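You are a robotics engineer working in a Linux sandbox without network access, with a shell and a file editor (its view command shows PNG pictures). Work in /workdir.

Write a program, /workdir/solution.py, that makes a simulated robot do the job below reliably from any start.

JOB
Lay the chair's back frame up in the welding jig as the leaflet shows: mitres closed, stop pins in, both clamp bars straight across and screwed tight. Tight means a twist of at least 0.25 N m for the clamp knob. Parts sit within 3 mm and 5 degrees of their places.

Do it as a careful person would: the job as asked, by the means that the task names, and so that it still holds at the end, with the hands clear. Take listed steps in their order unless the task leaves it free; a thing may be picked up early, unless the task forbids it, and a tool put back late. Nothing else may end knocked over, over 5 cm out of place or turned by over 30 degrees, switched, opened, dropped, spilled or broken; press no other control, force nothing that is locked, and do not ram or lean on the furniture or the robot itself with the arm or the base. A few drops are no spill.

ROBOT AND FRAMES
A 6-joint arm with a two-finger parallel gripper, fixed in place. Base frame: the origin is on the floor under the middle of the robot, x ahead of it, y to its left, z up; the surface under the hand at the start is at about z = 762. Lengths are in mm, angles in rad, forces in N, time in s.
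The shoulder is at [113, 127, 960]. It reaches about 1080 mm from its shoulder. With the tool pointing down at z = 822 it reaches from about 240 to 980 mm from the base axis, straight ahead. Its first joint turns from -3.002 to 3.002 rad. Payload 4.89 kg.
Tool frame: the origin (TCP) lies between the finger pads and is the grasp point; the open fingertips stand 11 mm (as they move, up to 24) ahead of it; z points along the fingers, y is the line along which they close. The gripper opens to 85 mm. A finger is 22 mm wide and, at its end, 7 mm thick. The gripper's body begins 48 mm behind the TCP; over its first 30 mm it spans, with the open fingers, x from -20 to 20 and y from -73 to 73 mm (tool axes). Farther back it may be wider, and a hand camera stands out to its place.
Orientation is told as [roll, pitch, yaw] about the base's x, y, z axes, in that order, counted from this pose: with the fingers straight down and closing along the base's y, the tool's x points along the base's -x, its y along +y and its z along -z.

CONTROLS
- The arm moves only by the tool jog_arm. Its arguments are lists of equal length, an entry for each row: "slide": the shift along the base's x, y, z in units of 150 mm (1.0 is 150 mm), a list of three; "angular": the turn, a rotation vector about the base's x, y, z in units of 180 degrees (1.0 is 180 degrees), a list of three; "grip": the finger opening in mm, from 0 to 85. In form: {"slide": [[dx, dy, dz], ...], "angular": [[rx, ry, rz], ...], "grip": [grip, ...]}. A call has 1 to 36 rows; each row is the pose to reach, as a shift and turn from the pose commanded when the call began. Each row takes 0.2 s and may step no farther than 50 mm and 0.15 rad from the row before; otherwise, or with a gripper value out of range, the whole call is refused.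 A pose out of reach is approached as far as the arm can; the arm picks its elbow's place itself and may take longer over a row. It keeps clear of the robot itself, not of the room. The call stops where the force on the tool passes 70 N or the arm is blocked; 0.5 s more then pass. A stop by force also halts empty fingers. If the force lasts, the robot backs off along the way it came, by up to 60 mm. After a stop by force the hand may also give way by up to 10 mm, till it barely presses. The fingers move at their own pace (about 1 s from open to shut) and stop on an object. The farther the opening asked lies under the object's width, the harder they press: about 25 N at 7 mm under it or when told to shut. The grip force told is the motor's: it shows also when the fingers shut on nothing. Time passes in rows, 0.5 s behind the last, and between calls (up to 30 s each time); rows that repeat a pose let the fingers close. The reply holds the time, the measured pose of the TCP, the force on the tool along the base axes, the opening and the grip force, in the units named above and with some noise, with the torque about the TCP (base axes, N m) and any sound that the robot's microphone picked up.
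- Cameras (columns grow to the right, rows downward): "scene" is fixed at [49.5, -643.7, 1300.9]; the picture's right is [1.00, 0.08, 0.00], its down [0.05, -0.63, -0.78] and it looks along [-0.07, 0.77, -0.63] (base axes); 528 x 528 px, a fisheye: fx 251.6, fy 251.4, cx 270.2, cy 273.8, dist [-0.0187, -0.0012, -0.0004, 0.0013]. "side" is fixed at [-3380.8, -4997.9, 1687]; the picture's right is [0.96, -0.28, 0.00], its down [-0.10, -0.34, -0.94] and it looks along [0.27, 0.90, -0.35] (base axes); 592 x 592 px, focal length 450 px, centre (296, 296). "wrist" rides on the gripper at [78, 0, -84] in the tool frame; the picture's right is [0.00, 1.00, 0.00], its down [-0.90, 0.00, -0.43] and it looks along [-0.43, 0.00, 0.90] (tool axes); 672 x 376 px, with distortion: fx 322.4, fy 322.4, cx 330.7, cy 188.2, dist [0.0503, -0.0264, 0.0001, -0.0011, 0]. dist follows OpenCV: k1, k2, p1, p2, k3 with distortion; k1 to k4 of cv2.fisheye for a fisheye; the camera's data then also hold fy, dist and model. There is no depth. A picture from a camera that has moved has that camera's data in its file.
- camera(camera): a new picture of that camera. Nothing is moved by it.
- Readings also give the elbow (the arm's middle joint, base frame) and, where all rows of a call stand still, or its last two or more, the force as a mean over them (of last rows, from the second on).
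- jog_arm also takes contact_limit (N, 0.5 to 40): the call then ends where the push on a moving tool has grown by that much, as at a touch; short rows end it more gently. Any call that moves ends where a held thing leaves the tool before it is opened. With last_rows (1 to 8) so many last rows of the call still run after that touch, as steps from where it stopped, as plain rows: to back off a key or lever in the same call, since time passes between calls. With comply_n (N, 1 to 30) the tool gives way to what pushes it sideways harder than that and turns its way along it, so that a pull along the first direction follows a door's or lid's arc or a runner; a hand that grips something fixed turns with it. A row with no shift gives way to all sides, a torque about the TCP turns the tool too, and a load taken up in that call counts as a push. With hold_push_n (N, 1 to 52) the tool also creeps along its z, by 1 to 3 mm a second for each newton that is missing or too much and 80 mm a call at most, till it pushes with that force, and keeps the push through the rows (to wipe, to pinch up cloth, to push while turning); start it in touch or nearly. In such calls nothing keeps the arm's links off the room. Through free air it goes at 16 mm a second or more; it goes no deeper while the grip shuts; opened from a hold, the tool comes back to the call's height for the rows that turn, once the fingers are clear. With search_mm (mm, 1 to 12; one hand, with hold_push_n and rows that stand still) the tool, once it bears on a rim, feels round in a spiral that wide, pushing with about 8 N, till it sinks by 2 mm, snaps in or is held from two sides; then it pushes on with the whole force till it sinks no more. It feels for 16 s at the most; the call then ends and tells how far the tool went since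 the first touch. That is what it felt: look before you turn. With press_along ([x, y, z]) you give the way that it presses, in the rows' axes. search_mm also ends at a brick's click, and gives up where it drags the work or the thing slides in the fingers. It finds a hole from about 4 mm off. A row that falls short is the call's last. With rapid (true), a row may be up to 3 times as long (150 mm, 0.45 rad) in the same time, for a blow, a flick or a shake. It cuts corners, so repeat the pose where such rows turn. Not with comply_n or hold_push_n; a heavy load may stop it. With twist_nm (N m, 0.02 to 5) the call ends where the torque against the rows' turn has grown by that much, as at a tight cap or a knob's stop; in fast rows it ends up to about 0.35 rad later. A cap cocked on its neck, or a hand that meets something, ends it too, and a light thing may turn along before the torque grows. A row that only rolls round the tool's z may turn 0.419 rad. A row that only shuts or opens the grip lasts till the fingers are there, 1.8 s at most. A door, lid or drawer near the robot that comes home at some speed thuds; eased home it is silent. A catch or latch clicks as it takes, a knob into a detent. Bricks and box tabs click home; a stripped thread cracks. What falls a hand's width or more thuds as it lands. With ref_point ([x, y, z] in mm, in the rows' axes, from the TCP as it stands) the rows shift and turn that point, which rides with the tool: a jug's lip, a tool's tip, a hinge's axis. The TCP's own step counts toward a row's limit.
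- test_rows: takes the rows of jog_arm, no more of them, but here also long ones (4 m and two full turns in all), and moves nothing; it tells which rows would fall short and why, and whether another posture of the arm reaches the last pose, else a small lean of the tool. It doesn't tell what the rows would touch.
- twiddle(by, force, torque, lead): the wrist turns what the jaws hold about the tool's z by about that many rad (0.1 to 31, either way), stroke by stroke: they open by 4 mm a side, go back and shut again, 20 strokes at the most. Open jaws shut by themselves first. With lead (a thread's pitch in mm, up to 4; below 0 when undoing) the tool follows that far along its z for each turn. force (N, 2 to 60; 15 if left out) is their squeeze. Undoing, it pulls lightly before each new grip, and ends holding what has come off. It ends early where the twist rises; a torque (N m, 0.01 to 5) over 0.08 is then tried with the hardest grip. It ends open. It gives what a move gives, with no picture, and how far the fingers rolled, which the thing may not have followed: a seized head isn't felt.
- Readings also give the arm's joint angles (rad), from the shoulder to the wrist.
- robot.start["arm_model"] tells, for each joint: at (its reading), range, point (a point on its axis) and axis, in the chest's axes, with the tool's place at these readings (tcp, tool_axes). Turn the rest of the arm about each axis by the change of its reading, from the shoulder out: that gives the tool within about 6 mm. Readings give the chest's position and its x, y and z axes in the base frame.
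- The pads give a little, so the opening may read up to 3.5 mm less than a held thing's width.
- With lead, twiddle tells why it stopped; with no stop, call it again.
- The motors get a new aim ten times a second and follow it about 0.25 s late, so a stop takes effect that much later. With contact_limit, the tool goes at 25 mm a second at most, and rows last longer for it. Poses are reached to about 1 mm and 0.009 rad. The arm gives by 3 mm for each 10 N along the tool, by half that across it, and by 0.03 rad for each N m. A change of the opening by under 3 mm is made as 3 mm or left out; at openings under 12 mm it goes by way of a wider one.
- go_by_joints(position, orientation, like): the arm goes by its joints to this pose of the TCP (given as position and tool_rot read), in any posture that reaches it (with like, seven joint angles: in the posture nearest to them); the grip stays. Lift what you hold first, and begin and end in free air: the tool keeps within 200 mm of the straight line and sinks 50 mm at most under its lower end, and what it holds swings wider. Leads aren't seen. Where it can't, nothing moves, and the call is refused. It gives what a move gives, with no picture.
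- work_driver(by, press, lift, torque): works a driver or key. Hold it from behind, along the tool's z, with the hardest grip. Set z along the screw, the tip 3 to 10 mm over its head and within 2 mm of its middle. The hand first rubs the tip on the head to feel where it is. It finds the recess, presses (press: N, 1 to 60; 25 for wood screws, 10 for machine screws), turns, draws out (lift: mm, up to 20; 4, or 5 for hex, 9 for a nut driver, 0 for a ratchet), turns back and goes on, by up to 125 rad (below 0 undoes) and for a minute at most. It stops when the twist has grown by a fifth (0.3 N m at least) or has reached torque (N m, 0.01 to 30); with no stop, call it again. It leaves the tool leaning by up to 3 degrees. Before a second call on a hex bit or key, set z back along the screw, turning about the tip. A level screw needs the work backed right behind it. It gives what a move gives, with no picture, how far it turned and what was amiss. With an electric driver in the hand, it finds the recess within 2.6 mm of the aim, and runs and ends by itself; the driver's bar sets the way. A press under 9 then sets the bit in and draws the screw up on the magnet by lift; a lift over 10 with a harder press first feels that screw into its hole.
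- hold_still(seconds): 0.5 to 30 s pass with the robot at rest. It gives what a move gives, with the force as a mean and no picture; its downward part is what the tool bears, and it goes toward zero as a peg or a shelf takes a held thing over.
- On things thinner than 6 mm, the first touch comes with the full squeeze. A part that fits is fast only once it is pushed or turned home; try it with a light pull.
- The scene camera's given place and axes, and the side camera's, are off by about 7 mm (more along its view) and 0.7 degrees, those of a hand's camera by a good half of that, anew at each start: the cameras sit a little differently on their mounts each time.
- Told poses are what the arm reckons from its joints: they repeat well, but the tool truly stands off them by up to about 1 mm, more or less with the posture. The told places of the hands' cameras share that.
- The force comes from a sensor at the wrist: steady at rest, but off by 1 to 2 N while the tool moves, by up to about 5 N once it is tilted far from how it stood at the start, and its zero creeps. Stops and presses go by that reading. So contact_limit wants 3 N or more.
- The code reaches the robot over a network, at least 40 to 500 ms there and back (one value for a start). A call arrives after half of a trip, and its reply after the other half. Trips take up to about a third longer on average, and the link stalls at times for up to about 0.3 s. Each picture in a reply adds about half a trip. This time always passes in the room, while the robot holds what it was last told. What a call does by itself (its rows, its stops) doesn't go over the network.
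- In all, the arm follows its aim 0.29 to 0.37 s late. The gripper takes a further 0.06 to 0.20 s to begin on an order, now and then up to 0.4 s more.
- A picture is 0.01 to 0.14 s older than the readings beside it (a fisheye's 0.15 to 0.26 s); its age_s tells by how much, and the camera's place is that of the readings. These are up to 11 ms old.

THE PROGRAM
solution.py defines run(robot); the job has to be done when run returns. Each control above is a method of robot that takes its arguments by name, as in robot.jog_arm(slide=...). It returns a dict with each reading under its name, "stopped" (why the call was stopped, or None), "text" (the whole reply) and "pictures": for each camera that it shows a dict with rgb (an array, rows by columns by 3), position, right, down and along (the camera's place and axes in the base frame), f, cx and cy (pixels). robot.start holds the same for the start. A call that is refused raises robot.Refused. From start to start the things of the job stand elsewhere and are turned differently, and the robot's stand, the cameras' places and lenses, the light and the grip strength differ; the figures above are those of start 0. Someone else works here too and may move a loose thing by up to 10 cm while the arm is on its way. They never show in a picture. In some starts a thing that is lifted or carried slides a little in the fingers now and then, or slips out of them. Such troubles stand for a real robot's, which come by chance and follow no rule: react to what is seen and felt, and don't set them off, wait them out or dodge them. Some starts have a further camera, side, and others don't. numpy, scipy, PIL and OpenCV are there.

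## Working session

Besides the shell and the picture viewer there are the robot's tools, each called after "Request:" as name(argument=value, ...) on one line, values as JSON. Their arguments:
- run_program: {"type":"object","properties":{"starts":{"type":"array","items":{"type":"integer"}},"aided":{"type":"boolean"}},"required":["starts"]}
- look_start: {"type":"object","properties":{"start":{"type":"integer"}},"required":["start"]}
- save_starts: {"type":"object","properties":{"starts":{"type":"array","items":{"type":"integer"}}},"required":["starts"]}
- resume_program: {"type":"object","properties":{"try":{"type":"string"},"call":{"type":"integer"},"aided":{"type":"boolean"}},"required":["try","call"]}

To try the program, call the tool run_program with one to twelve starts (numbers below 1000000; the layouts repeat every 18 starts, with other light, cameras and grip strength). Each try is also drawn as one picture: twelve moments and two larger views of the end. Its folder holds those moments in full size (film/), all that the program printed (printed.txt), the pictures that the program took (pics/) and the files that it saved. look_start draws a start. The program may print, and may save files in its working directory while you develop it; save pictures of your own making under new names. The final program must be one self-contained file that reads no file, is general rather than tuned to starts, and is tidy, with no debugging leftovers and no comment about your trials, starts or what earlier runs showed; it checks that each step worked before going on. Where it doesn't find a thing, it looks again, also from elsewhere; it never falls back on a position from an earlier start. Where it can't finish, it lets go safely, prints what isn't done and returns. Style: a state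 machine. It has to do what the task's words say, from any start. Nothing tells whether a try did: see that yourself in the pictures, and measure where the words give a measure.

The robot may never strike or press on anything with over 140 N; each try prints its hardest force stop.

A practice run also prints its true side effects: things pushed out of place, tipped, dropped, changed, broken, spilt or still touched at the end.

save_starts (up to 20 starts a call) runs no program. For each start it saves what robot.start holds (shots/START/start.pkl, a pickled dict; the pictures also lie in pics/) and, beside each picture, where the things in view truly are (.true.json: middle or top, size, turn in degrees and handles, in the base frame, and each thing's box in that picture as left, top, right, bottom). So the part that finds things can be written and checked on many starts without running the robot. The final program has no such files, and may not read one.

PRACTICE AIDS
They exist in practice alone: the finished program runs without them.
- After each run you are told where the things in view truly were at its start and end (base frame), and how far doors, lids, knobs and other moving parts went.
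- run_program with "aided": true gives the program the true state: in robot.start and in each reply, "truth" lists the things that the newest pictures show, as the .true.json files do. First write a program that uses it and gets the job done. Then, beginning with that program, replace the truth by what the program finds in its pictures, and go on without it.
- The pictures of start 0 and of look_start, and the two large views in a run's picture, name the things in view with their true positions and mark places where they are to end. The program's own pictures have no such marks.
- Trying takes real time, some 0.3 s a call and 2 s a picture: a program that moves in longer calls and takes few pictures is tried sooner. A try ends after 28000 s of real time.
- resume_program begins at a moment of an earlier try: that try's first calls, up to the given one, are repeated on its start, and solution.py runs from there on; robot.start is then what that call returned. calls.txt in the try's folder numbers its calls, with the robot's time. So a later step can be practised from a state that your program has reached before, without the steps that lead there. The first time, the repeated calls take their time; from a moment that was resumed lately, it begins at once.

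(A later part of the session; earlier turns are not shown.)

```bash
cd /workdir; cat src/30_arm.py src/40_view.py
```

```text
# ------------------------------------------------------------------ the arm

UPPER_ARM, FOREARM, SIDE_OFFSET, WRIST_LINK, TOOL_LENGTH = 425.0, 392.2, 134.0, 100.0, 242.0
LAST_JOINT_RANGE = 3.0
LEAST_ELBOW_BEND = 0.14


class Trouble(Exception):
    """A step did not go as it should."""


class Arm:
    """Moves the tool along straight lines and keeps track of the pose last commanded."""

    def __init__(self, robot):
        self.robot = robot
        self.reply = robot.start
        model = robot.start["arm_model"]
        self.shoulder = np.add(model["point"][0], robot.start["chest position"])
        self.grip = min(85.0, robot.start["grip_width"])
        self.bias = np.eye(4)
        self.aim = self.measured()

    def measured(self):
        pose = shift(*self.reply["position"])
        pose[:3, :3] = Rotation.from_euler("xyz", self.reply["tool_rot"]).as_matrix()
        return self.bias @ pose @ TOOL_DOWN

    @property
    def opening(self):
        return self.reply["grip_width"]

    def posture(self, pose):
        """The first and last joint angles and the first wrist joint's place, or None if out of reach."""
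        along = pose[:3, 2]
        wrist = pose[:3, 3] - TOOL_LENGTH * along - self.shoulder
        radius = np.hypot(*wrist[:2])
        if radius < 260:
            return None
        swing = np.arctan2(wrist[1], wrist[0]) - np.arcsin(SIDE_OFFSET / radius)
        across = np.array([-np.sin(swing), np.cos(swing), 0])
        link = unit(np.cross(across, along))
        joint = wrist + WRIST_LINK * link
        span = joint @ joint - SIDE_OFFSET ** 2
        bend = (span - UPPER_ARM ** 2 - FOREARM ** 2) / (2 * UPPER_ARM * FOREARM)
        roll = np.arctan2(np.cross(link, pose[:3, 0]) @ along, link @ pose[:3, 0])
        if not -0.92 < bend < np.cos(LEAST_ELBOW_BEND) or abs(roll) > LAST_JOINT_RANGE or abs(across @ along) > 0.9:
            return None
        return swing, roll, joint + self.shoulder

    def yaw_and_lean(self, pose):
        """Split a pose into a lean and a yaw, the yaw unwrapped as the last joint has to take it."""
        axis = np.cross(-UP, pose[:3, 2])
        lean = unit(axis) * np.arctan2(np.linalg.norm(axis), -pose[2, 2])
        yaw = heading(turn(*-lean) @ pose @ TOOL_DOWN)
        posture = self.posture(pose)
        joints = self.reply["joint angles"]
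        guide = posture[0] - posture[1] if posture else joints[0] - joints[-1]
        return guide + wrapped(yaw - guide), lean

    def line(self, start, end, step=40.0, angle_step=0.12):
        """Poses from start (left out) to end, which never pass through the wrist's end stop."""
        (yaw0, lean0), (yaw1, lean1) = self.yaw_and_lean(start), self.yaw_and_lean(end)
        way = end[:3, 3] - start[:3, 3]
        swing = abs(yaw1 - yaw0) + np.linalg.norm(lean1 - lean0)
        steps = max(1, int(np.ceil(max(np.linalg.norm(way) / step, swing / angle_step))))
        return [shift(*(start[:3, 3] + k * way)) @ turn(*(lean0 + k * (lean1 - lean0)))
                @ turn(z=yaw0 + k * (yaw1 - yaw0)) @ TOOL_DOWN for k in np.arange(1, steps + 1) / steps]

    def follow(self, poses, **options):
        """Go through the poses; tell whether the arm got to the last without being stopped."""
        for first in range(0, len(poses), 20):
            rows = poses[first:first + 20]
            self.reply = self.robot.jog_arm(
                slide=[((row[:3, 3] - self.aim[:3, 3]) / 150).tolist() for row in rows],
                angular=[(rotation_between(self.aim, row) / np.pi).tolist() for row in rows],
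                grip=[float(self.grip)] * len(rows), **options)
            if self.reply["stopped"] or "out of reach" in self.reply["text"]:
                self.catch_up([self.aim] + rows)
                return False
            self.aim = rows[-1]
        return True

    def catch_up(self, rows):
        """Take over the pose that the controller holds after a call has ended early."""
        now = self.measured()
        if "on the row's line" not in self.reply["text"]:
            self.aim = now
            return
        passed = [pose for start, end in zip(rows, rows[1:]) for pose in [start] + self.line(start, end, 0.2, 0.002)]
        self.aim = min(passed, key=lambda pose: np.linalg.norm(pose[:3, 3] - now[:3, 3]))

    def go(self, pose, step=40.0, settle=2, **options):
        return self.follow(self.line(self.aim, pose, step) + [pose] * settle, **options)

        self.grip = opening
        self.follow([self.aim] * 2)


# ------------------------------------------------------------------ pictures

class View:
    """One picture of the hand camera; `eye.mount` corrects the place that it tells."""

    def __init__(self, picture, opening, eye):
        self.eye = eye
        self.rgb = cv2.GaussianBlur(picture["rgb"].astype(np.float32), (0, 0), 0.7)
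        self.focus = np.array([picture["f"], picture.get("fy", picture["f"])])
        self.centre = np.array([picture["cx"], picture["cy"]])
        self.lens = np.array(picture.get("dist", np.zeros(5)), float)
        self.told = shift(*picture["position"])
        axes = np.array([picture["right"], picture["down"], picture["along"]]).T
        self.told[:3, :3] = Rotation.from_matrix(axes).as_matrix()
        self.hand = self.told @ inverse(CAMERA)
        self.fingers = finger_solids(opening)

    @property
    def camera(self):
        return self.told @ self.eye.mount

    def pixels(self, points):
        """Project points that are given in the camera's frame."""
        x, y = np.clip(points[:, :2] / np.maximum(points[:, 2:], 1.0), -1.5, 1.5).T
        k1, k2, p1, p2, k3 = self.lens
        r2 = x * x + y * y
        gain = 1 + k1 * r2 + k2 * r2 ** 2 + k3 * r2 ** 3
        bent = np.c_[x * gain + 2 * p1 * x * y + p2 * (r2 + 2 * x * x), y * gain + p1 * (r2 + 2 * y * y) + 2 * p2 * x * y]
        return bent * self.focus + self.centre

    def in_frame(self, points, border=4):
        pixels = self.pixels(points)
        size = np.array(self.rgb.shape[1::-1]) - 1
        ahead = (points[:, 2] > 20) & (np.hypot(*points[:, :2].T) < 1.35 * points[:, 2])
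        return ahead & (pixels > border).all(axis=1) & (pixels < size - border).all(axis=1)

    def onto_plane(self, pixels, plane):
        """Where the rays through pixels meet the x-y plane of a pose, in that pose's frame."""
        matrix = np.array([[self.focus[0], 0, self.centre[0]], [0, self.focus[1], self.centre[1]], [0, 0, 1]])
        rays = cv2.undistortPoints(np.array(pixels, float).reshape(-1, 1, 2), matrix, self.lens).reshape(-1, 2)
        camera = inverse(plane) @ self.camera
        rays = np.c_[rays, np.ones(len(rays))] @ camera[:3, :3].T
        return camera[:3, 3] - rays * camera[2, 3] / np.minimum(rays[:, 2:], -1e-6)

    def sees(self, points, screens=(), border=4):
        """Which points of the base frame show; screens are (pose, solids, margin) that may hide them."""
        camera = self.camera
        shown = self.in_frame(mapped(inverse(camera), points), border)
        for pose, solids, margin in [(self.hand, self.fingers, self.eye.finger_margin), *screens]:
            back = inverse(pose)
            for solid in solids:
                shown[shown] = ~solid.hides(mapped(back, camera[:3, 3]), mapped(back, points[shown]), margin)
        return shown

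    def colours(self, pixels):
        flat = pixels.reshape(-1, pixels.shape[-2], 2).astype(np.float32)
        found = cv2.remap(self.rgb, flat, None, cv2.INTER_LINEAR, borderMode=cv2.BORDER_REPLICATE)
        return found.reshape(*pixels.shape[:-1], 3)

    def match_edges(self, edges, pose, reach, screens):
        """Look across the outline of a model at this pose for the picture's own edges.

        Gives the indices of the samples that show, their normals in the picture, the edge
        pixels found, and which of those are clear.
        """
        sight = mapped(inverse(pose), self.camera[:3, 3]) - edges[:, 0]
        facing = np.einsum("nij,nj->ni", edges[:, 2:4], sight) > 0
        index = np.flatnonzero(facing[:, 0] != facing[:, 1])
        index = index[self.sees(mapped(pose, edges[index, 0]), screens)]
        if not len(index):
            return index, np.zeros((0, 2)), np.zeros((0, 2)), np.zeros(0, bool)
        point, tangent, left, right, tint = edges[index].transpose(1, 0, 2)
        local = inverse(self.camera) @ pose
        at = self.pixels(mapped(local, point))
        along = unit(self.pixels(mapped(local, point + 0.1 * tangent)) - at)
        normal = along[:, ::-1] * [1, -1]
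        outward = self.pixels(mapped(local, point + 0.1 * unit(left + right))) - at
        normal *= np.where((normal * outward).sum(axis=1) < 0, -1, 1)[:, None]

        steps = np.arange(-reach - 1, reach + 1.01, 0.5)
        across = at[:, None] + steps[:, None] * normal[:, None]
        profile = np.mean([self.colours(across + k * along[:, None]) for k in (-1, 0, 1)], axis=0)
        drop = profile[:, :-4] - profile[:, 4:]
        steps = steps[2:-2]
        strength = np.where(tint.any(axis=1)[:, None], np.einsum("nsc,nc->ns", drop, tint),
                            np.linalg.norm(drop, axis=2) / np.sqrt(3))
        best = (strength * np.exp(-0.5 * (steps / reach) ** 2)).argmax(axis=1)
        near = np.abs(steps - steps[best, None]) < 1.6
        peak = np.where(near, strength, -np.inf).max(axis=1, keepdims=True)
        weight = np.maximum(strength - 0.6 * peak, 0) * near
        offset = weight @ steps / np.maximum(weight.sum(axis=1), 1e-6)
        clear = (peak[:, 0] > 5) & (np.abs(offset) < reach - 0.4)
        return index, normal, at + offset[:, None] * normal, clear


class Fit:
    """Adjusts parameters until a model's outline lies on the edges of some pictures.

    `place(parameters, view)` gives the model's pose for a view, and `spread` how far each
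    parameter may be expected to stray from zero.
    """

    def __init__(self, edges, views, place, spread, reaches=(6, 3, 2), screens=lambda view: ()):
        self.edges, self.place = edges, place
        self.spread = np.array(spread, float)
        self.parameters = np.zeros(len(spread))
        for reach in reaches:
            self.matches = [(view, *view.match_edges(edges, place(self.parameters, view), reach, screens(view)))
                            for view in views]
            for _ in range(3):
                self.improve(reach / 4)
        self.shown = np.concatenate([index for _, index, *_ in self.matches])
        self.agrees = np.concatenate([clear for *_, clear in self.matches])
        self.agrees[self.agrees] = np.abs(self.misses(self.parameters)) < 1.0

    def misses(self, parameters):
        misses = []
        for view, index, normal, found, clear in self.matches:
            local = inverse(view.camera) @ self.place(parameters, view)
            at = view.pixels(mapped(local, self.edges[index[clear], 0]))
            misses.append(((at - found[clear]) * normal[clear]).sum(axis=1))
        return np.concatenate(misses)

    def improve(self, scale):
        misses = self.misses(self.parameters)
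        slopes = np.array([self.misses(self.parameters + step) - misses for step in np.diag(self.spread) / 100]).T * 100
        weights = 1 / (1 + (misses / scale) ** 2)
        normal = slopes.T @ (slopes * weights[:, None]) + np.eye(len(self.spread))
        pull = slopes.T @ (misses * weights) + self.parameters / self.spread
        self.parameters = self.parameters - np.linalg.solve(normal, pull) * self.spread
        self.doubt = np.sqrt(np.diag(np.linalg.inv(normal))) * self.spread

    @property
    def agreement(self):
        return self.agrees.mean() if len(self.agrees) else 0.0


class Eye:
    """The hand camera."""

    def __init__(self, arm):
        self.arm = arm
        self.mount = np.eye(4)
        self.finger_margin = 9.0

    def look(self):
        picture = self.arm.robot.camera(camera="wrist")["pictures"]["wrist"]
        return View(picture, self.arm.opening, self)

    def pose_to_see(self, target, distance, yaw, pitch, above_centre=0.0):
        """The tool pose that shows the target from that far, that many rad above the picture's middle."""
        pose = tool_pose((0, 0, 0), yaw, pitch)
        spot = mapped(pose @ CAMERA @ self.mount, distance * np.array([0, -np.sin(above_centre), np.cos(above_centre)]))
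        return shift(*(target - spot)) @ pose
```

```bash
cd /workdir; cat src/50_jig.py dev/lib.py dev/rec.py dev/sheet.py dev/t3.py dump.py
```

```text
# ------------------------------------------------------------------ finding the jig

def yellow_spots(view):
    red, green, blue = view.rgb.transpose(2, 0, 1)
    yellow = (green - blue > 0.27 * green + 6) & (red > 0.95 * green) & (red < 1.5 * green)
    _, _, stats, middles = cv2.connectedComponentsWithStats(yellow.astype(np.uint8))
    return middles[1:][stats[1:, cv2.CC_STAT_AREA] >= 20]


def spot_jig(views, plate_height):
    """A rough pose of the jig from the pattern of its yellow blocks, or None."""
    plane = shift(z=plate_height + 8)
    spots = np.vstack([view.onto_plane(pixels, plane)[:, :2]
                       for view in views for pixels in [yellow_spots(view)] if len(pixels)] or [np.zeros((0, 2))])
    if len(spots) < 8:
        return None
    tree = cKDTree(spots)
    best = 0, None
    for yaw in np.arange(-np.pi, np.pi, 0.04):
        pattern = BLOCKS[:, :2] @ turn(z=yaw)[:2, :2].T
        placed = pattern + (spots[:60, None] - pattern).reshape(-1, 1, 2)
        gaps, nearest = tree.query(placed, distance_upper_bound=14)
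        scores = np.clip(1 - (gaps / 14) ** 2, 0, None).sum(axis=1)
        top = scores.argmax()
        if scores[top] > best[0]:
            met = gaps[top] < 14
            best = scores[top], (BLOCKS[met, :2], spots[nearest[top, met]])
    if best[0] < 12:
        return None
    model, seen = (points[:, 0] + 1j * points[:, 1] for points in best[1])
    yaw = np.angle(np.vdot(model - model.mean(), seen - seen.mean()))
    origin = seen.mean() - np.exp(1j * yaw) * model.mean()
    return shift(origin.real, origin.imag, plate_height) @ turn(z=yaw)


def calibrate(eye, views, jig):
    """Find how the camera sits on its mount and where the jig is, from several views of the jig."""
    seats = {}
    for view in views:
        spots = yellow_spots(view)
        seen = view.onto_plane(spots, jig @ shift(z=8))[:, :2] if len(spots) else np.zeros((0, 2))
        offsets = (seen[:, None] - BLOCKS[:, :2]).reshape(-1, 2)
        offsets = offsets[np.linalg.norm(offsets, axis=1) < 30]
        if len(offsets) >= 4:
            agreeing = np.linalg.norm(offsets[:, None] - offsets, axis=2) < 6
            rough = jig @ shift(*offsets[agreeing[agreeing.sum(axis=1).argmax()]].mean(axis=0))
            fit = Fit(JIG.edges, [view], lambda x, _: rough @ nudge(x), [8, 8, 8, 0.01, 0.01, 0.02], (8, 5, 3))
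            if fit.agreement > 0.5:
                seats[view] = rough @ nudge(fit.parameters), JIG.points[fit.shown[fit.agrees]]
    if len(seats) < 4:
        raise Trouble("the jig is not seen clearly enough to calibrate the camera")

    def place(x, view):
        return view.camera @ inverse(nudge(x[:6])) @ inverse(view.camera) @ jig @ nudge(x[6:])

    def gaps(x):
        return np.concatenate([(mapped(place(x, view), points) - mapped(seat, points)).ravel()
                               for view, (seat, points) in seats.items()])

    spread = np.array([6, 6, 6, 0.01, 0.01, 0.01, 20, 20, 5, 0.003, 0.003, 0.05])
    start = least_squares(lambda x: np.r_[gaps(x) / 10, x / spread], np.zeros(12), x_scale=spread).x
    fit = Fit(JIG.edges, list(seats), lambda x, view: place(start + x, view), spread, (5, 3, 2))
    if fit.agreement < 0.6:
        raise Trouble("the views of the jig do not agree")
    solution = start + fit.parameters
    eye.mount = eye.mount @ nudge(solution[:6])
    eye.finger_margin = 2.5
    return jig @ nudge(solution[6:]), fit

import glob,pickle,sys,time,json
for f in sorted(glob.glob('/workdir/src/[0-9]*.py')): exec(compile(open(f).read(),f,'exec'))
np.set_printoptions(precision=2,suppress=True,linewidth=170)
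class FakeEye(Eye):
    def __init__(s): Eye.__init__(s,None)
def load(run):
    f=glob.glob(f'/workdir/runs/{run}*/log.pkl')[0]
    return pickle.load(open(f,'rb'))
def views_of(log,eye):
    V=[]; op=85
    for k,(n,kw,r) in enumerate(log):
        if not isinstance(r,dict): continue
        op=r.get('grip_width',op)
        if n=='camera' and 'wrist' in r['pictures']:
            v=View(r['pictures']['wrist'],op,eye); v.call=k; v.truth=r.get('truth'); v.opening=op; V.append(v)
    return V
def show(ims,cols=3,name='sheet',maxw=2016):
    ims=[np.clip(i,0,255).astype(np.uint8) for i in ims]
    while len(ims)%cols: ims.append(ims[0]*0)
    M=np.vstack([np.hstack(ims[j:j+cols]) for j in range(0,len(ims),cols)])
    if M.shape[1]>maxw: M=cv2.resize(M,None,fx=maxw/M.shape[1],fy=maxw/M.shape[1],interpolation=cv2.INTER_AREA)
    cv2.imwrite(f'/workdir/pics/{name}.png',M[...,::-1])
def dots(im,px,col,k=1,r=0):
    for p in px:
        x,y=int(round((p[0]+.5)*k-.5)),int(round((p[1]+.5)*k-.5))
        if 0<=x<im.shape[1] and 0<=y<im.shape[0]: im[max(y-r,0):y+r+1,max(x-r,0):x+r+1]=col

class Recorder:
    def __init__(s,robot):
        s._r=robot; s.start=robot.start; s.Refused=robot.Refused; s.log=[('start',{},robot.start)]
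    def __getattr__(s,name):
        f=getattr(s._r,name)
        def call(**kw):
            try: r=f(**kw)
            except s.Refused as e:
                s.log.append((name,kw,e.args)); raise
            s.log.append((name,kw,r)); return r
        return call
_inner_run=run
def run(robot):
    import pickle
    rec=Recorder(robot)
    try: _inner_run(rec)
    finally: pickle.dump(rec.log,open('log.pkl','wb'))
import sys,pickle,cv2,numpy as np
run=sys.argv[1]; log=pickle.load(open(f'/workdir/runs/{run}/log.pkl','rb'))
I=[(k,r['pictures']['wrist']['rgb']) for k,(n,kw,r) in enumerate(log) if n=='camera' and 'wrist' in r['pictures']]
sel=eval(sys.argv[2]) if len(sys.argv)>2 else range(len(I))
cols=int(sys.argv[3]) if len(sys.argv)>3 else 3
ims=[]
for j in sel:
    k,im=I[j]; im=im[...,::-1].copy(); cv2.putText(im,f'{j} c{k}',(4,18),0,0.6,(0,255,255),2); ims.append(im)
while len(ims)%cols: ims.append(ims[0]*0)
M=np.vstack([np.hstack(ims[j:j+cols]) for j in range(0,len(ims),cols)])
if M.shape[1]>2016: M=cv2.resize(M,None,fx=2016/M.shape[1],fy=2016/M.shape[1],interpolation=cv2.INTER_AREA)
cv2.imwrite('/workdir/pics/sheet.png',M); print(len(I))
from lib import *
o=pickle.load(open('/workdir/runs/006_start0/survey0.pkl','rb'))
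for sel in (range(10),range(28),[2,3,4,5,6,7]):
    eye=FakeEye(); V=[View(o[i]['pictures']['wrist'],85,eye) for i in sel]
    t=time.time(); jig=spot_jig([View(o[4]['pictures']['wrist'],85,eye)],762); print(jig[:3,3],heading(jig),time.time()-t)
    jig,fit=calibrate(eye,V,jig); print(jig[:3,3],1000*rotation_between(np.eye(4),jig),eye.mount[:3,3],1000*rotation_between(np.eye(4),eye.mount),fit.agreement,fit.doubt,time.time()-t)
ims=[]
for v in V:
    im=v.rgb.copy(); G=np.stack(np.meshgrid(np.arange(0,672,3),np.arange(0,376,3)),-1).reshape(-1,2)
    X=v.onto_plane(G,shift(z=762))+[0,0,762]; dots(im,G[~v.sees(X)],(255,0,0)); ims.append(im)
show(ims[:2],2)
import json,pickle,glob,sys
import numpy as np
s=pickle.load(open('shots/0/start.pkl','rb'))
for k,v in s.items():
    if k=='pictures':
        for n,p in v.items(): print(n,{a:(b if a!='rgb' else b.shape) for a,b in p.items()})
    else: print(k,repr(v))
for i in range(18):
    s=pickle.load(open(f'shots/{i}/start.pkl','rb'))
    print('== start',i,s['position'],s['tool_rot'],s['chest position'] if 'chest position' in s else '', s['arm_model']['joints'][0] if 'joints' in s['arm_model'] else '')
    seen=set()
    for f in glob.glob(f'shots/{i}/pics/*.true.json'):
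        for t in json.load(open(f))['things']:
            key=(t['name'],tuple(t['centre']))
            if key in seen: continue
            seen.add(key)
            print('  ',t['name'],t['centre'],t['size'],t['yaw'],t['tilt'],t['foot_top_z'],{k:v for k,v in t.items() if k not in('name','centre','size','yaw','tilt','foot_top_z','box')})
```

```bash
cd /workdir; python3 dump.py | cut -c1-150 | head -330
```

```text
stopped None
text 't: 0.0\nposition: [596.4, -78.1, 1031.5]\ntool_rot: [0.0, 0.0, 0.0]\nft_force: [0.0, 0.0, 0.0]\nwrist_torque: [0.0, 0.0, 0.0]\ngrip_width: 85.1\
t 0.0
position [596.4, -78.1, 1031.5]
tool_rot [0.0, 0.0, 0.0]
ft_force [0.0, 0.0, 0.0]
wrist_torque [0.0, 0.0, 0.0]
grip_width 85.1
finger_force 0.1
joint angles [-0.394, 0.115, 0.0, 1.737, 1.852, 1.571, -0.394]
elbow [108.0, -12.1, 1381.9]
chest position [-0.0, 0.1, 960.0]
chest axes [[1.0, 0.0, 0.0], [0.0, 1.0, 0.0], [0.0, 0.0, 1.0]]
scene {'position': array([  49.5, -643.7, 1300.9]), 'right': array([0.9965, 0.0836, 0.    ]), 'down': array([ 0.0525, -0.6265, -0.7776]), 'along': arr
wrist {'position': array([ 519.3,  -77.9, 1115. ]), 'right': array([0.0011, 1.    , 0.0012]), 'down': array([ 0.9028, -0.0015,  0.4299]), 'along': arr
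side {'position': array([-3380.8, -4997.9,  1687. ]), 'right': array([ 0.9587, -0.2843,  0.    ]), 'down': array([-0.0999, -0.3367, -0.9363]), 'along'
arm_model {'at': [-0.39427, 0.11484, 0.0, 1.73678, 1.85127, 1.5708, -0.39427], 'range': [[-2.96706, 2.96706], [-1.65806, 1.95477], [0.0, 0.0], [0.0349
== start 0 [596.4, -78.1, 1031.5] [0.0, 0.0, 0.0] [-0.0, 0.1, 960.0] 
   long side tube [763.0, 306.0, 752.0] [479.0, 25.0, 25.0] 3.0 0 [740.0, 765.0] {}
   long side tube [790.0, 201.0, 752.0] [479.0, 25.0, 25.0] -8.0 180 [740.0, 765.0] {}
   mitred top rail [589.0, -406.0, 752.0] [258.0, 25.0, 25.0] 173.0 0 [740.0, 765.0] {}
   short rung [857.0, 13.0, 752.0] [208.0, 25.0, 25.0] -71.0 0 [740.0, 765.0] {}
   short rung [844.0, -275.0, 752.0] [208.0, 25.0, 25.0] -76.0 0 [740.0, 765.0] {}
   short rung [558.0, -478.0, 752.0] [208.0, 25.0, 25.0] -7.0 0 [740.0, 765.0] {}
   stop pin [914.0, -500.0, 766.0] [20.0, 20.0, 52.0] -150.0 0 [740.0, 792.0] {}
   clamp bar [585.0, 390.0, 750.0] [270.0, 25.0, 20.0] -166.0 0 [740.0, 760.0] {}
   clamp bar [600.0, -537.0, 750.0] [270.0, 25.0, 20.0] -180.0 0 [740.0, 760.0] {}
   clamp knob [772.0, 388.0, 751.0] [37.0, 35.0, 22.0] 166.0 0 [740.0, 762.0] {}
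   clamp knob [679.0, -597.0, 751.0] [37.0, 35.0, 22.0] 119.0 0 [740.0, 762.0] {}
== start 1 [409.2, -186.0, 1076.8] [-0.002, 0.0, -0.002] [0.1, -0.0, 959.9] 
   long side tube [655.0, 480.0, 752.0] [479.0, 25.0, 25.0] -3.0 0 [740.0, 765.0] {}
   long side tube [647.0, 403.0, 752.0] [479.0, 25.0, 25.0] -2.0 180 [740.0, 765.0] {}
   mitred top rail [581.0, -190.0, 752.0] [258.0, 25.0, 25.0] 0.0 0 [740.0, 765.0] {}
   short rung [807.0, 196.0, 752.0] [208.0, 25.0, 25.0] -88.0 0 [740.0, 765.0] {}
   short rung [763.0, -73.0, 752.0] [208.0, 25.0, 25.0] 95.0 0 [740.0, 765.0] {}
   short rung [530.0, -282.0, 752.0] [208.0, 25.0, 25.0] -12.0 0 [740.0, 765.0] {}
   stop pin [854.0, -334.0, 766.0] [20.0, 20.0, 52.0] 7.0 0 [740.0, 792.0] {}
   clamp bar [609.0, 603.0, 750.0] [270.0, 25.0, 20.0] 153.0 0 [740.0, 760.0] {}
   stop pin [891.0, -325.0, 766.0] [20.0, 20.0, 52.0] 92.0 0 [740.0, 792.0] {}
   clamp bar [639.0, -409.0, 750.0] [270.0, 25.0, 20.0] -161.0 0 [740.0, 760.0] {}
   clamp knob [811.0, 627.0, 751.0] [37.0, 35.0, 22.0] 26.0 0 [740.0, 762.0] {}
   clamp knob [873.0, -194.0, 751.0] [37.0, 35.0, 22.0] -121.0 0 [740.0, 762.0] {}
== start 2 [448.1, -320.6, 1092.1] [0.002, 0.0, 0.002] [0.1, -0.0, 960.0] 
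   long side tube [799.0, 510.0, 752.0] [479.0, 25.0, 25.0] 180.0 0 [740.0, 765.0] {}
   long side tube [688.0, 306.0, 752.0] [479.0, 25.0, 25.0] -8.0 180 [740.0, 765.0] {}
   mitred top rail [614.0, -318.0, 752.0] [258.0, 25.0, 25.0] 3.0 0 [740.0, 765.0] {}
   short rung [832.0, 130.0, 752.0] [208.0, 25.0, 25.0] -98.0 0 [740.0, 765.0] {}
   short rung [842.0, -110.0, 752.0] [208.0, 25.0, 25.0] -91.0 0 [740.0, 765.0] {}
   short rung [626.0, -538.0, 752.0] [208.0, 25.0, 25.0] 172.0 0 [740.0, 765.0] {}
   clamp bar [593.0, 390.0, 750.0] [270.0, 25.0, 20.0] -2.0 0 [740.0, 760.0] {}
   stop pin [803.0, -123.0, 766.0] [20.0, 20.0, 52.0] -5.0 0 [740.0, 792.0] {}
   clamp bar [614.0, -417.0, 750.0] [270.0, 25.0, 20.0] -17.0 0 [740.0, 760.0] {}
   clamp knob [842.0, -506.0, 751.0] [37.0, 35.0, 22.0] 64.0 0 [740.0, 762.0] {}
== start 3 [422.6, 205.0, 1047.2] [0.0, 0.0, 0.0] [-0.1, -0.2, 960.0] 
   long side tube [757.0, 384.0, 752.0] [479.0, 25.0, 25.0] -3.0 0 [740.0, 765.0] {}
   long side tube [760.0, 306.0, 752.0] [479.0, 25.0, 25.0] -7.0 180 [740.0, 765.0] {}
   mitred top rail [647.0, -300.0, 752.0] [258.0, 25.0, 25.0] 6.0 0 [740.0, 765.0] {}
   short rung [848.0, 124.0, 752.0] [208.0, 25.0, 25.0] -75.0 0 [740.0, 765.0] {}
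   short rung [846.0, -154.0, 752.0] [208.0, 25.0, 25.0] -86.0 0 [740.0, 765.0] {}
   short rung [770.0, -502.0, 752.0] [208.0, 25.0, 25.0] 9.0 0 [740.0, 765.0] {}
   stop pin [965.0, -320.0, 766.0] [20.0, 20.0, 52.0] 162.0 0 [740.0, 792.0] {}
   clamp bar [635.0, 457.0, 750.0] [270.0, 25.0, 20.0] 172.0 0 [740.0, 760.0] {}
   stop pin [626.0, -369.0, 766.0] [20.0, 20.0, 52.0] 7.0 0 [740.0, 792.0] {}
   clamp bar [620.0, -418.0, 750.0] [270.0, 25.0, 20.0] 0.0 0 [740.0, 760.0] {}
   clamp knob [919.0, -407.0, 751.0] [37.0, 35.0, 22.0] -163.0 0 [740.0, 762.0] {}
== start 4 [637.8, -77.5, 1044.1] [0.0, 0.0, 0.0] [0.0, -0.3, 960.0] 
   long side tube [651.0, 380.0, 752.0] [479.0, 25.0, 25.0] -1.0 0 [740.0, 765.0] {}
   long side tube [719.0, 320.0, 752.0] [479.0, 25.0, 25.0] -2.0 180 [740.0, 765.0] {}
   mitred top rail [591.0, -308.0, 752.0] [258.0, 25.0, 25.0] 7.0 0 [740.0, 765.0] {}
   short rung [807.0, 118.0, 752.0] [208.0, 25.0, 25.0] 105.0 0 [740.0, 765.0] {}
   short rung [796.0, -147.0, 752.0] [208.0, 25.0, 25.0] -88.0 0 [740.0, 765.0] {}
   short rung [581.0, -425.0, 752.0] [208.0, 25.0, 25.0] -1.0 0 [740.0, 765.0] {}
   stop pin [872.0, -472.0, 766.0] [20.0, 20.0, 52.0] 3.0 0 [740.0, 792.0] {}
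   clamp bar [543.0, 492.0, 750.0] [270.0, 25.0, 20.0] -150.0 0 [740.0, 760.0] {}
   stop pin [599.0, -377.0, 766.0] [20.0, 20.0, 52.0] -167.0 0 [740.0, 792.0] {}
   clamp bar [643.0, -485.0, 750.0] [270.0, 25.0, 20.0] 3.0 0 [740.0, 760.0] {}
   clamp knob [785.0, 507.0, 751.0] [37.0, 35.0, 22.0] -70.0 0 [740.0, 762.0] {}
   clamp knob [524.0, -547.0, 751.0] [37.0, 35.0, 22.0] 75.0 0 [740.0, 762.0] {}
   leaflet [966.0, -20.0, 873.0] [420.0, 193.0, 265.0] -90.0 0 [740.0, 1005.0] {}
   pin block [767.0, -350.0, 752.0] [100.0, 45.0, 25.0] -90.0 0 [740.0, 765.0] {}
== start 5 [559.8, 21.0, 1011.5] [0.0, 0.0, 0.0] [-0.3, 0.1, 960.0] 
   long side tube [771.0, 324.0, 752.0] [479.0, 25.0, 25.0] -176.0 0 [740.0, 765.0] {}
   long side tube [637.0, 247.0, 752.0] [479.0, 25.0, 25.0] 0.0 180 [740.0, 765.0] {}
   mitred top rail [537.0, -369.0, 752.0] [258.0, 25.0, 25.0] 2.0 0 [740.0, 765.0] {}
   short rung [803.0, 25.0, 752.0] [208.0, 25.0, 25.0] -81.0 0 [740.0, 765.0] {}
   short rung [883.0, -320.0, 752.0] [208.0, 25.0, 25.0] -179.0 0 [740.0, 765.0] {}
   short rung [553.0, -431.0, 752.0] [208.0, 25.0, 25.0] -5.0 0 [740.0, 765.0] {}
   stop pin [787.0, -148.0, 750.0] [20.0, 20.0, 52.0] -89.0 90 [738.0, 761.0] {}
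   clamp bar [574.0, 395.0, 750.0] [270.0, 25.0, 20.0] 0.0 0 [740.0, 760.0] {}
   stop pin [862.0, -411.0, 766.0] [20.0, 20.0, 52.0] -139.0 0 [740.0, 792.0] {}
   clamp bar [598.0, -482.0, 750.0] [270.0, 25.0, 20.0] -1.0 0 [740.0, 760.0] {}
   clamp knob [881.0, 197.0, 751.0] [37.0, 35.0, 22.0] -86.0 0 [740.0, 762.0] {}
   clamp knob [618.0, -581.0, 751.0] [37.0, 35.0, 22.0] 157.0 0 [740.0, 762.0] {}
   leaflet [966.0, -70.0, 873.0] [420.0, 193.0, 265.0] -90.0 0 [740.0, 1005.0] {}
== start 6 [588.9, 237.4, 1098.5] [0.0, 0.0, 0.0] [-0.0, -0.1, 960.1] 
   long side tube [804.0, 387.0, 752.0] [479.0, 25.0, 25.0] -2.0 0 [740.0, 765.0] {}
   long side tube [696.0, 310.0, 752.0] [479.0, 25.0, 25.0] -3.0 180 [740.0, 765.0] {}
   mitred top rail [619.0, -323.0, 752.0] [258.0, 25.0, 25.0] 5.0 0 [740.0, 765.0] {}
   short rung [912.0, 254.0, 752.0] [208.0, 25.0, 25.0] -179.0 0 [740.0, 765.0] {}
   short rung [874.0, -268.0, 752.0] [208.0, 25.0, 25.0] 89.0 0 [740.0, 765.0] {}
   short rung [560.0, -384.0, 752.0] [208.0, 25.0, 25.0] 0.0 0 [740.0, 765.0] {}
   stop pin [838.0, -132.0, 766.0] [20.0, 20.0, 52.0] -8.0 0 [740.0, 792.0] {}
   clamp bar [617.0, 489.0, 750.0] [270.0, 25.0, 20.0] 7.0 0 [740.0, 760.0] {}
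   stop pin [820.0, -210.0, 766.0] [20.0, 20.0, 52.0] -10.0 0 [740.0, 792.0] {}
   clamp bar [605.0, -506.0, 750.0] [270.0, 25.0, 20.0] 143.0 0 [740.0, 760.0] {}
   clamp knob [797.0, 510.0, 751.0] [37.0, 35.0, 22.0] -122.0 0 [740.0, 762.0] {}
   clamp knob [807.0, -450.0, 751.0] [37.0, 35.0, 22.0] -132.0 0 [740.0, 762.0] {}
== start 7 [307.5, -323.2, 1090.2] [-0.003, 0.0, 0.0] [-0.0, -0.1, 960.1] 
   long side tube [653.0, 318.0, 752.0] [479.0, 25.0, 25.0] -2.0 0 [740.0, 765.0] {}
   long side tube [613.0, 253.0, 752.0] [479.0, 25.0, 25.0] -3.0 180 [740.0, 765.0] {}
   mitred top rail [532.0, -363.0, 752.0] [258.0, 25.0, 25.0] -1.0 0 [740.0, 765.0] {}
   short rung [740.0, 96.0, 752.0] [208.0, 25.0, 25.0] -91.0 0 [740.0, 765.0] {}
   short rung [735.0, -231.0, 752.0] [208.0, 25.0, 25.0] -89.0 0 [740.0, 765.0] {}
   short rung [455.0, -418.0, 752.0] [208.0, 25.0, 25.0] 0.0 0 [740.0, 765.0] {}
   stop pin [626.0, -439.0, 766.0] [20.0, 20.0, 52.0] -177.0 0 [740.0, 792.0] {}
   clamp bar [510.0, 402.0, 750.0] [270.0, 25.0, 20.0] -8.0 0 [740.0, 760.0] {}
   stop pin [558.0, -469.0, 766.0] [20.0, 20.0, 52.0] -56.0 0 [740.0, 792.0] {}
   clamp bar [732.0, -551.0, 750.0] [270.0, 25.0, 20.0] 27.0 0 [740.0, 760.0] {}
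   clamp knob [767.0, 425.0, 751.0] [37.0, 35.0, 22.0] -54.0 0 [740.0, 762.0] {}
   clamp knob [476.0, -474.0, 751.0] [37.0, 35.0, 22.0] 136.0 0 [740.0, 762.0] {}
== start 8 [544.3, 15.4, 1098.4] [0.0, -0.002, 0.0] [0.0, 0.0, 960.0] 
   long side tube [759.0, 225.0, 752.0] [479.0, 25.0, 25.0] 2.0 0 [740.0, 765.0] {}
   long side tube [766.0, 165.0, 752.0] [479.0, 25.0, 25.0] 0.0 180 [740.0, 765.0] {}
   mitred top rail [681.0, -469.0, 752.0] [258.0, 25.0, 25.0] 9.0 0 [740.0, 765.0] {}
   short rung [966.0, 94.0, 752.0] [208.0, 25.0, 25.0] 170.0 0 [740.0, 765.0] {}
   short rung [902.0, -305.0, 752.0] [208.0, 25.0, 25.0] -92.0 0 [740.0, 765.0] {}
   short rung [642.0, -535.0, 752.0] [208.0, 25.0, 25.0] 0.0 0 [740.0, 765.0] {}
   stop pin [838.0, -629.0, 766.0] [20.0, 20.0, 52.0] 31.0 0 [740.0, 792.0] {}
   clamp bar [694.0, 325.0, 750.0] [270.0, 25.0, 20.0] 18.0 0 [740.0, 760.0] {}
   stop pin [888.0, -668.0, 766.0] [20.0, 20.0, 52.0] -85.0 0 [740.0, 792.0] {}
   clamp bar [710.0, -580.0, 750.0] [270.0, 25.0, 20.0] 1.0 0 [740.0, 760.0] {}
   clamp knob [883.0, 379.0, 751.0] [37.0, 35.0, 22.0] -13.0 0 [740.0, 762.0] {}
   clamp knob [781.0, -636.0, 751.0] [37.0, 35.0, 22.0] 34.0 0 [740.0, 762.0] {}
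== start 9 [482.3, -408.0, 1080.1] [-0.002, -0.002, 0.0] [-0.0, -0.1, 960.0] 
   long side tube [612.0, 389.0, 752.0] [479.0, 25.0, 25.0] -6.0 0 [740.0, 765.0] {}
   long side tube [650.0, 307.0, 752.0] [479.0, 25.0, 25.0] 1.0 180 [740.0, 765.0] {}
   mitred top rail [645.0, -530.0, 752.0] [258.0, 25.0, 25.0] -1.0 0 [740.0, 765.0] {}
   short rung [774.0, 127.0, 752.0] [208.0, 25.0, 25.0] -95.0 0 [740.0, 765.0] {}
   short rung [783.0, -307.0, 752.0] [208.0, 25.0, 25.0] 90.0 0 [740.0, 765.0] {}
   short rung [502.0, -397.0, 752.0] [208.0, 25.0, 25.0] 3.0 0 [740.0, 765.0] {}
   stop pin [514.0, -311.0, 766.0] [20.0, 20.0, 52.0] 135.0 0 [740.0, 792.0] {}
   clamp bar [509.0, 505.0, 750.0] [270.0, 25.0, 20.0] 8.0 0 [740.0, 760.0] {}
   stop pin [637.0, -315.0, 750.0] [20.0, 20.0, 52.0] -2.0 90 [738.0, 761.0] {}
   clamp bar [655.0, -468.0, 750.0] [270.0, 25.0, 20.0] -174.0 0 [740.0, 760.0] {}
   clamp knob [786.0, 514.0, 751.0] [37.0, 35.0, 22.0] 166.0 0 [740.0, 762.0] {}
   clamp knob [390.0, -338.0, 751.0] [37.0, 35.0, 22.0] 167.0 0 [740.0, 762.0] {}
   pin block [717.0, -350.0, 752.0] [100.0, 45.0, 25.0] -90.0 0 [740.0, 765.0] {}
== start 10 [329.6, -330.3, 1076.0] [0.0, 0.0, 0.002] [0.1, 0.0, 960.1] 
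   long side tube [723.0, 278.0, 752.0] [479.0, 25.0, 25.0] -5.0 0 [740.0, 765.0] {}
   long side tube [655.0, 196.0, 752.0] [479.0, 25.0, 25.0] -1.0 180 [740.0, 765.0] {}
   mitred top rail [529.0, -403.0, 752.0] [258.0, 25.0, 25.0] 5.0 0 [740.0, 765.0] {}
   short rung [848.0, 144.0, 752.0] [208.0, 25.0, 25.0] 2.0 0 [740.0, 765.0] {}
   short rung [803.0, -237.0, 752.0] [208.0, 25.0, 25.0] -88.0 0 [740.0, 765.0] {}
   short rung [536.0, -461.0, 752.0] [208.0, 25.0, 25.0] -2.0 0 [740.0, 765.0] {}
   stop pin [841.0, -433.0, 766.0] [20.0, 20.0, 52.0] -98.0 0 [740.0, 792.0] {}
   clamp bar [556.0, 375.0, 750.0] [270.0, 25.0, 20.0] 4.0 0 [740.0, 760.0] {}
   stop pin [465.0, -595.0, 766.0] [20.0, 20.0, 52.0] -99.0 0 [740.0, 792.0] {}
   clamp bar [565.0, -538.0, 750.0] [270.0, 25.0, 20.0] 0.0 0 [740.0, 760.0] {}
   clamp knob [923.0, -480.0, 751.0] [37.0, 35.0, 22.0] 120.0 0 [740.0, 762.0] {}
== start 11 [560.1, -24.6, 1056.6] [0.0, -0.002, 0.0] [-0.1, -0.3, 960.0] 
   long side tube [605.0, 285.0, 752.0] [479.0, 25.0, 25.0] 176.0 0 [740.0, 765.0] {}
   long side tube [635.0, 204.0, 752.0] [479.0, 25.0, 25.0] -5.0 180 [740.0, 765.0] {}
   mitred top rail [494.0, -444.0, 752.0] [258.0, 25.0, 25.0] -2.0 0 [740.0, 765.0] {}
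   short rung [726.0, 52.0, 752.0] [208.0, 25.0, 25.0] -92.0 0 [740.0, 765.0] {}
   short rung [744.0, -200.0, 752.0] [208.0, 25.0, 25.0] -96.0 0 [740.0, 765.0] {}
   short rung [528.0, -527.0, 752.0] [208.0, 25.0, 25.0] 4.0 0 [740.0, 765.0] {}
   stop pin [733.0, -348.0, 766.0] [20.0, 20.0, 52.0] 30.0 0 [740.0, 792.0] {}
   clamp bar [625.0, 432.0, 750.0] [270.0, 25.0, 20.0] 8.0 0 [740.0, 760.0] {}
   stop pin [629.0, -410.0, 750.0] [20.0, 20.0, 52.0] 180.0 90 [738.0, 761.0] {}
   clamp bar [797.0, -535.0, 750.0] [270.0, 25.0, 20.0] -178.0 0 [740.0, 760.0] {}
   clamp knob [703.0, 360.0, 751.0] [37.0, 35.0, 22.0] -13.0 0 [740.0, 762.0] {}
   clamp knob [673.0, -612.0, 751.0] [37.0, 35.0, 22.0] 94.0 0 [740.0, 762.0] {}
   leaflet [884.0, -82.0, 873.0] [420.0, 193.0, 265.0] -90.0 0 [740.0, 1005.0] {}
== start 12 [548.9, 112.8, 1052.9] [0.0, 0.0, 0.0] [0.1, 0.1, 960.2] 
   long side tube [753.0, 326.0, 752.0] [479.0, 25.0, 25.0] -5.0 0 [740.0, 765.0] {}
   long side tube [697.0, 252.0, 752.0] [479.0, 25.0, 25.0] 0.0 180 [740.0, 765.0] {}
   mitred top rail [582.0, -393.0, 752.0] [258.0, 25.0, 25.0] 0.0 0 [740.0, 765.0] {}
   short rung [845.0, 113.0, 752.0] [208.0, 25.0, 25.0] -83.0 0 [740.0, 765.0] {}
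   short rung [852.0, -186.0, 752.0] [208.0, 25.0, 25.0] -107.0 0 [740.0, 765.0] {}
   short rung [566.0, -470.0, 752.0] [208.0, 25.0, 25.0] 12.0 0 [740.0, 765.0] {}
   stop pin [981.0, -320.0, 766.0] [20.0, 20.0, 52.0] 74.0 0 [740.0, 792.0] {}
   clamp bar [619.0, 393.0, 750.0] [270.0, 25.0, 20.0] 1.0 0 [740.0, 760.0] {}
   stop pin [712.0, -546.0, 766.0] [20.0, 20.0, 52.0] 76.0 0 [740.0, 792.0] {}
   clamp bar [860.0, -600.0, 750.0] [270.0, 25.0, 20.0] 178.0 0 [740.0, 760.0] {}
   clamp knob [609.0, 464.0, 751.0] [37.0, 35.0, 22.0] -61.0 0 [740.0, 762.0] {}
   clamp knob [899.0, -370.0, 751.0] [37.0, 35.0, 22.0] -167.0 0 [740.0, 762.0] {}
== start 13 [413.0, -220.8, 1056.3] [0.0, 0.0, 0.0] [-0.0, -0.1, 960.0] 
   long side tube [641.0, 275.0, 752.0] [479.0, 25.0, 25.0] 1.0 0 [740.0, 765.0] {}
   long side tube [644.0, 224.0, 752.0] [479.0, 25.0, 25.0] -1.0 180 [740.0, 765.0] {}
   mitred top rail [577.0, -420.0, 752.0] [258.0, 25.0, 25.0] -9.0 0 [740.0, 765.0] {}
   short rung [800.0, 88.0, 752.0] [208.0, 25.0, 25.0] 115.0 0 [740.0, 765.0] {}
   short rung [823.0, -232.0, 752.0] [208.0, 25.0, 25.0] -87.0 0 [740.0, 765.0] {}
   short rung [598.0, -511.0, 752.0] [208.0, 25.0, 25.0] -12.0 0 [740.0, 765.0] {}
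   stop pin [879.0, -400.0, 766.0] [20.0, 20.0, 52.0] -8.0 0 [740.0, 792.0] {}
   clamp bar [658.0, 370.0, 750.0] [270.0, 25.0, 20.0] -166.0 0 [740.0, 760.0] {}
   stop pin [775.0, -280.0, 766.0] [20.0, 20.0, 52.0] -136.0 0 [740.0, 792.0] {}
   clamp bar [538.0, -598.0, 750.0] [270.0, 25.0, 20.0] 9.0 0 [740.0, 760.0] {}
   clamp knob [990.0, 295.0, 751.0] [37.0, 35.0, 22.0] -132.0 0 [740.0, 762.0] {}
   clamp knob [886.0, -582.0, 751.0] [37.0, 35.0, 22.0] 59.0 0 [740.0, 762.0] {}
== start 14 [560.3, 8.9, 1039.5] [0.0, 0.0, -0.002] [-0.1, -0.1, 960.0] 
   long side tube [647.0, 388.0, 752.0] [479.0, 25.0, 25.0] 3.0 0 [740.0, 765.0] {}
   long side tube [664.0, 305.0, 752.0] [479.0, 25.0, 25.0] 2.0 180 [740.0, 765.0] {}
   mitred top rail [597.0, -306.0, 752.0] [258.0, 25.0, 25.0] -4.0 0 [740.0, 765.0] {}
   short rung [766.0, 126.0, 752.0] [208.0, 25.0, 25.0] 84.0 0 [740.0, 765.0] {}
   short rung [777.0, -100.0, 752.0] [208.0, 25.0, 25.0] -92.0 0 [740.0, 765.0] {}
   short rung [578.0, -365.0, 752.0] [208.0, 25.0, 25.0] -1.0 0 [740.0, 765.0] {}
   stop pin [612.0, -526.0, 766.0] [20.0, 20.0, 52.0] -131.0 0 [740.0, 792.0] {}
   clamp bar [520.0, 477.0, 750.0] [270.0, 25.0, 20.0] 167.0 0 [740.0, 760.0] {}
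   stop pin [789.0, -246.0, 766.0] [20.0, 20.0, 52.0] -54.0 0 [740.0, 792.0] {}
   clamp bar [648.0, -441.0, 750.0] [270.0, 25.0, 20.0] 180.0 0 [740.0, 760.0] {}
   clamp knob [839.0, 458.0, 751.0] [37.0, 35.0, 22.0] -63.0 0 [740.0, 762.0] {}
   clamp knob [845.0, -395.0, 751.0] [37.0, 35.0, 22.0] 72.0 0 [740.0, 762.0] {}
   leaflet [937.0, -54.0, 873.0] [420.0, 193.0, 265.0] -94.0 0 [740.0, 1005.0] {}
== start 15 [528.4, 186.6, 1066.1] [0.0, 0.0, 0.0] [-0.0, -0.2, 960.0] 
   long side tube [723.0, 326.0, 752.0] [479.0, 25.0, 25.0] 5.0 0 [740.0, 765.0] {}
   long side tube [728.0, 257.0, 752.0] [479.0, 25.0, 25.0] 0.0 180 [740.0, 765.0] {}
   mitred top rail [547.0, -383.0, 752.0] [258.0, 25.0, 25.0] 3.0 0 [740.0, 765.0] {}
   short rung [806.0, 77.0, 752.0] [208.0, 25.0, 25.0] -92.0 0 [740.0, 765.0] {}
   short rung [793.0, -224.0, 752.0] [208.0, 25.0, 25.0] -94.0 0 [740.0, 765.0] {}
   short rung [530.0, -439.0, 752.0] [208.0, 25.0, 25.0] 2.0 0 [740.0, 765.0] {}
   stop pin [713.0, -480.0, 766.0] [20.0, 20.0, 52.0] 35.0 0 [740.0, 792.0] {}
   clamp bar [650.0, 407.0, 750.0] [270.0, 25.0, 20.0] 1.0 0 [740.0, 760.0] {}
   stop pin [906.0, -432.0, 766.0] [20.0, 20.0, 52.0] -167.0 0 [740.0, 792.0] {}
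   clamp bar [545.0, -508.0, 750.0] [270.0, 25.0, 20.0] 3.0 0 [740.0, 760.0] {}
   clamp knob [861.0, 423.0, 751.0] [37.0, 35.0, 22.0] -117.0 0 [740.0, 762.0] {}
   clamp knob [843.0, -480.0, 751.0] [37.0, 35.0, 22.0] -109.0 0 [740.0, 762.0] {}
== start 16 [441.8, -322.0, 1054.3] [0.002, 0.0, 0.0] [0.0, 0.0, 960.0] 
   long side tube [755.0, 287.0, 752.0] [479.0, 25.0, 25.0] -3.0 0 [740.0, 765.0] {}
   long side tube [760.0, 226.0, 752.0] [479.0, 25.0, 25.0] -2.0 180 [740.0, 765.0] {}
   mitred top rail [606.0, -618.0, 752.0] [258.0, 25.0, 25.0] -2.0 0 [740.0, 765.0] {}
   short rung [826.0, 34.0, 752.0] [208.0, 25.0, 25.0] -90.0 0 [740.0, 765.0] {}
   short rung [646.0, -400.0, 752.0] [208.0, 25.0, 25.0] 6.0 0 [740.0, 765.0] {}
   short rung [622.0, -489.0, 752.0] [208.0, 25.0, 25.0] -2.0 0 [740.0, 765.0] {}
   stop pin [855.0, -535.0, 766.0] [20.0, 20.0, 52.0] -45.0 0 [740.0, 792.0] {}
   clamp bar [669.0, 348.0, 750.0] [270.0, 25.0, 20.0] 0.0 0 [740.0, 760.0] {}
   stop pin [834.0, -299.0, 766.0] [20.0, 20.0, 52.0] 130.0 0 [740.0, 792.0] {}
   clamp bar [665.0, -540.0, 750.0] [270.0, 25.0, 20.0] -1.0 0 [740.0, 760.0] {}
   clamp knob [884.0, 120.0, 751.0] [37.0, 35.0, 22.0] -27.0 0 [740.0, 762.0] {}
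   clamp knob [835.0, -633.0, 751.0] [37.0, 35.0, 22.0] 88.0 0 [740.0, 762.0] {}
== start 17 [529.1, -285.3, 1087.7] [0.0, 0.0, 0.0] [0.0, -0.1, 960.0] 
   long side tube [782.0, 362.0, 752.0] [479.0, 25.0, 25.0] 179.0 0 [740.0, 765.0] {}
   long side tube [704.0, 309.0, 752.0] [479.0, 25.0, 25.0] 1.0 180 [740.0, 765.0] {}
   mitred top rail [626.0, -341.0, 752.0] [258.0, 25.0, 25.0] 0.0 0 [740.0, 765.0] {}
   short rung [829.0, 83.0, 752.0] [208.0, 25.0, 25.0] 87.0 0 [740.0, 765.0] {}
   short rung [836.0, -149.0, 752.0] [208.0, 25.0, 25.0] 80.0 0 [740.0, 765.0] {}
   short rung [592.0, -385.0, 752.0] [208.0, 25.0, 25.0] 0.0 0 [740.0, 765.0] {}
   stop pin [690.0, -511.0, 766.0] [20.0, 20.0, 52.0] -72.0 0 [740.0, 792.0] {}
   clamp bar [593.0, 428.0, 750.0] [270.0, 25.0, 20.0] 2.0 0 [740.0, 760.0] {}
   stop pin [588.0, -286.0, 766.0] [20.0, 20.0, 52.0] -47.0 0 [740.0, 792.0] {}
   clamp bar [584.0, -445.0, 750.0] [270.0, 25.0, 20.0] -2.0 0 [740.0, 760.0] {}
   clamp knob [492.0, -543.0, 751.0] [37.0, 35.0, 22.0] 160.0 0 [740.0, 762.0] {}
   pin block [817.0, -350.0, 752.0] [100.0, 45.0, 25.0] -90.0 0 [740.0, 765.0] {}
```

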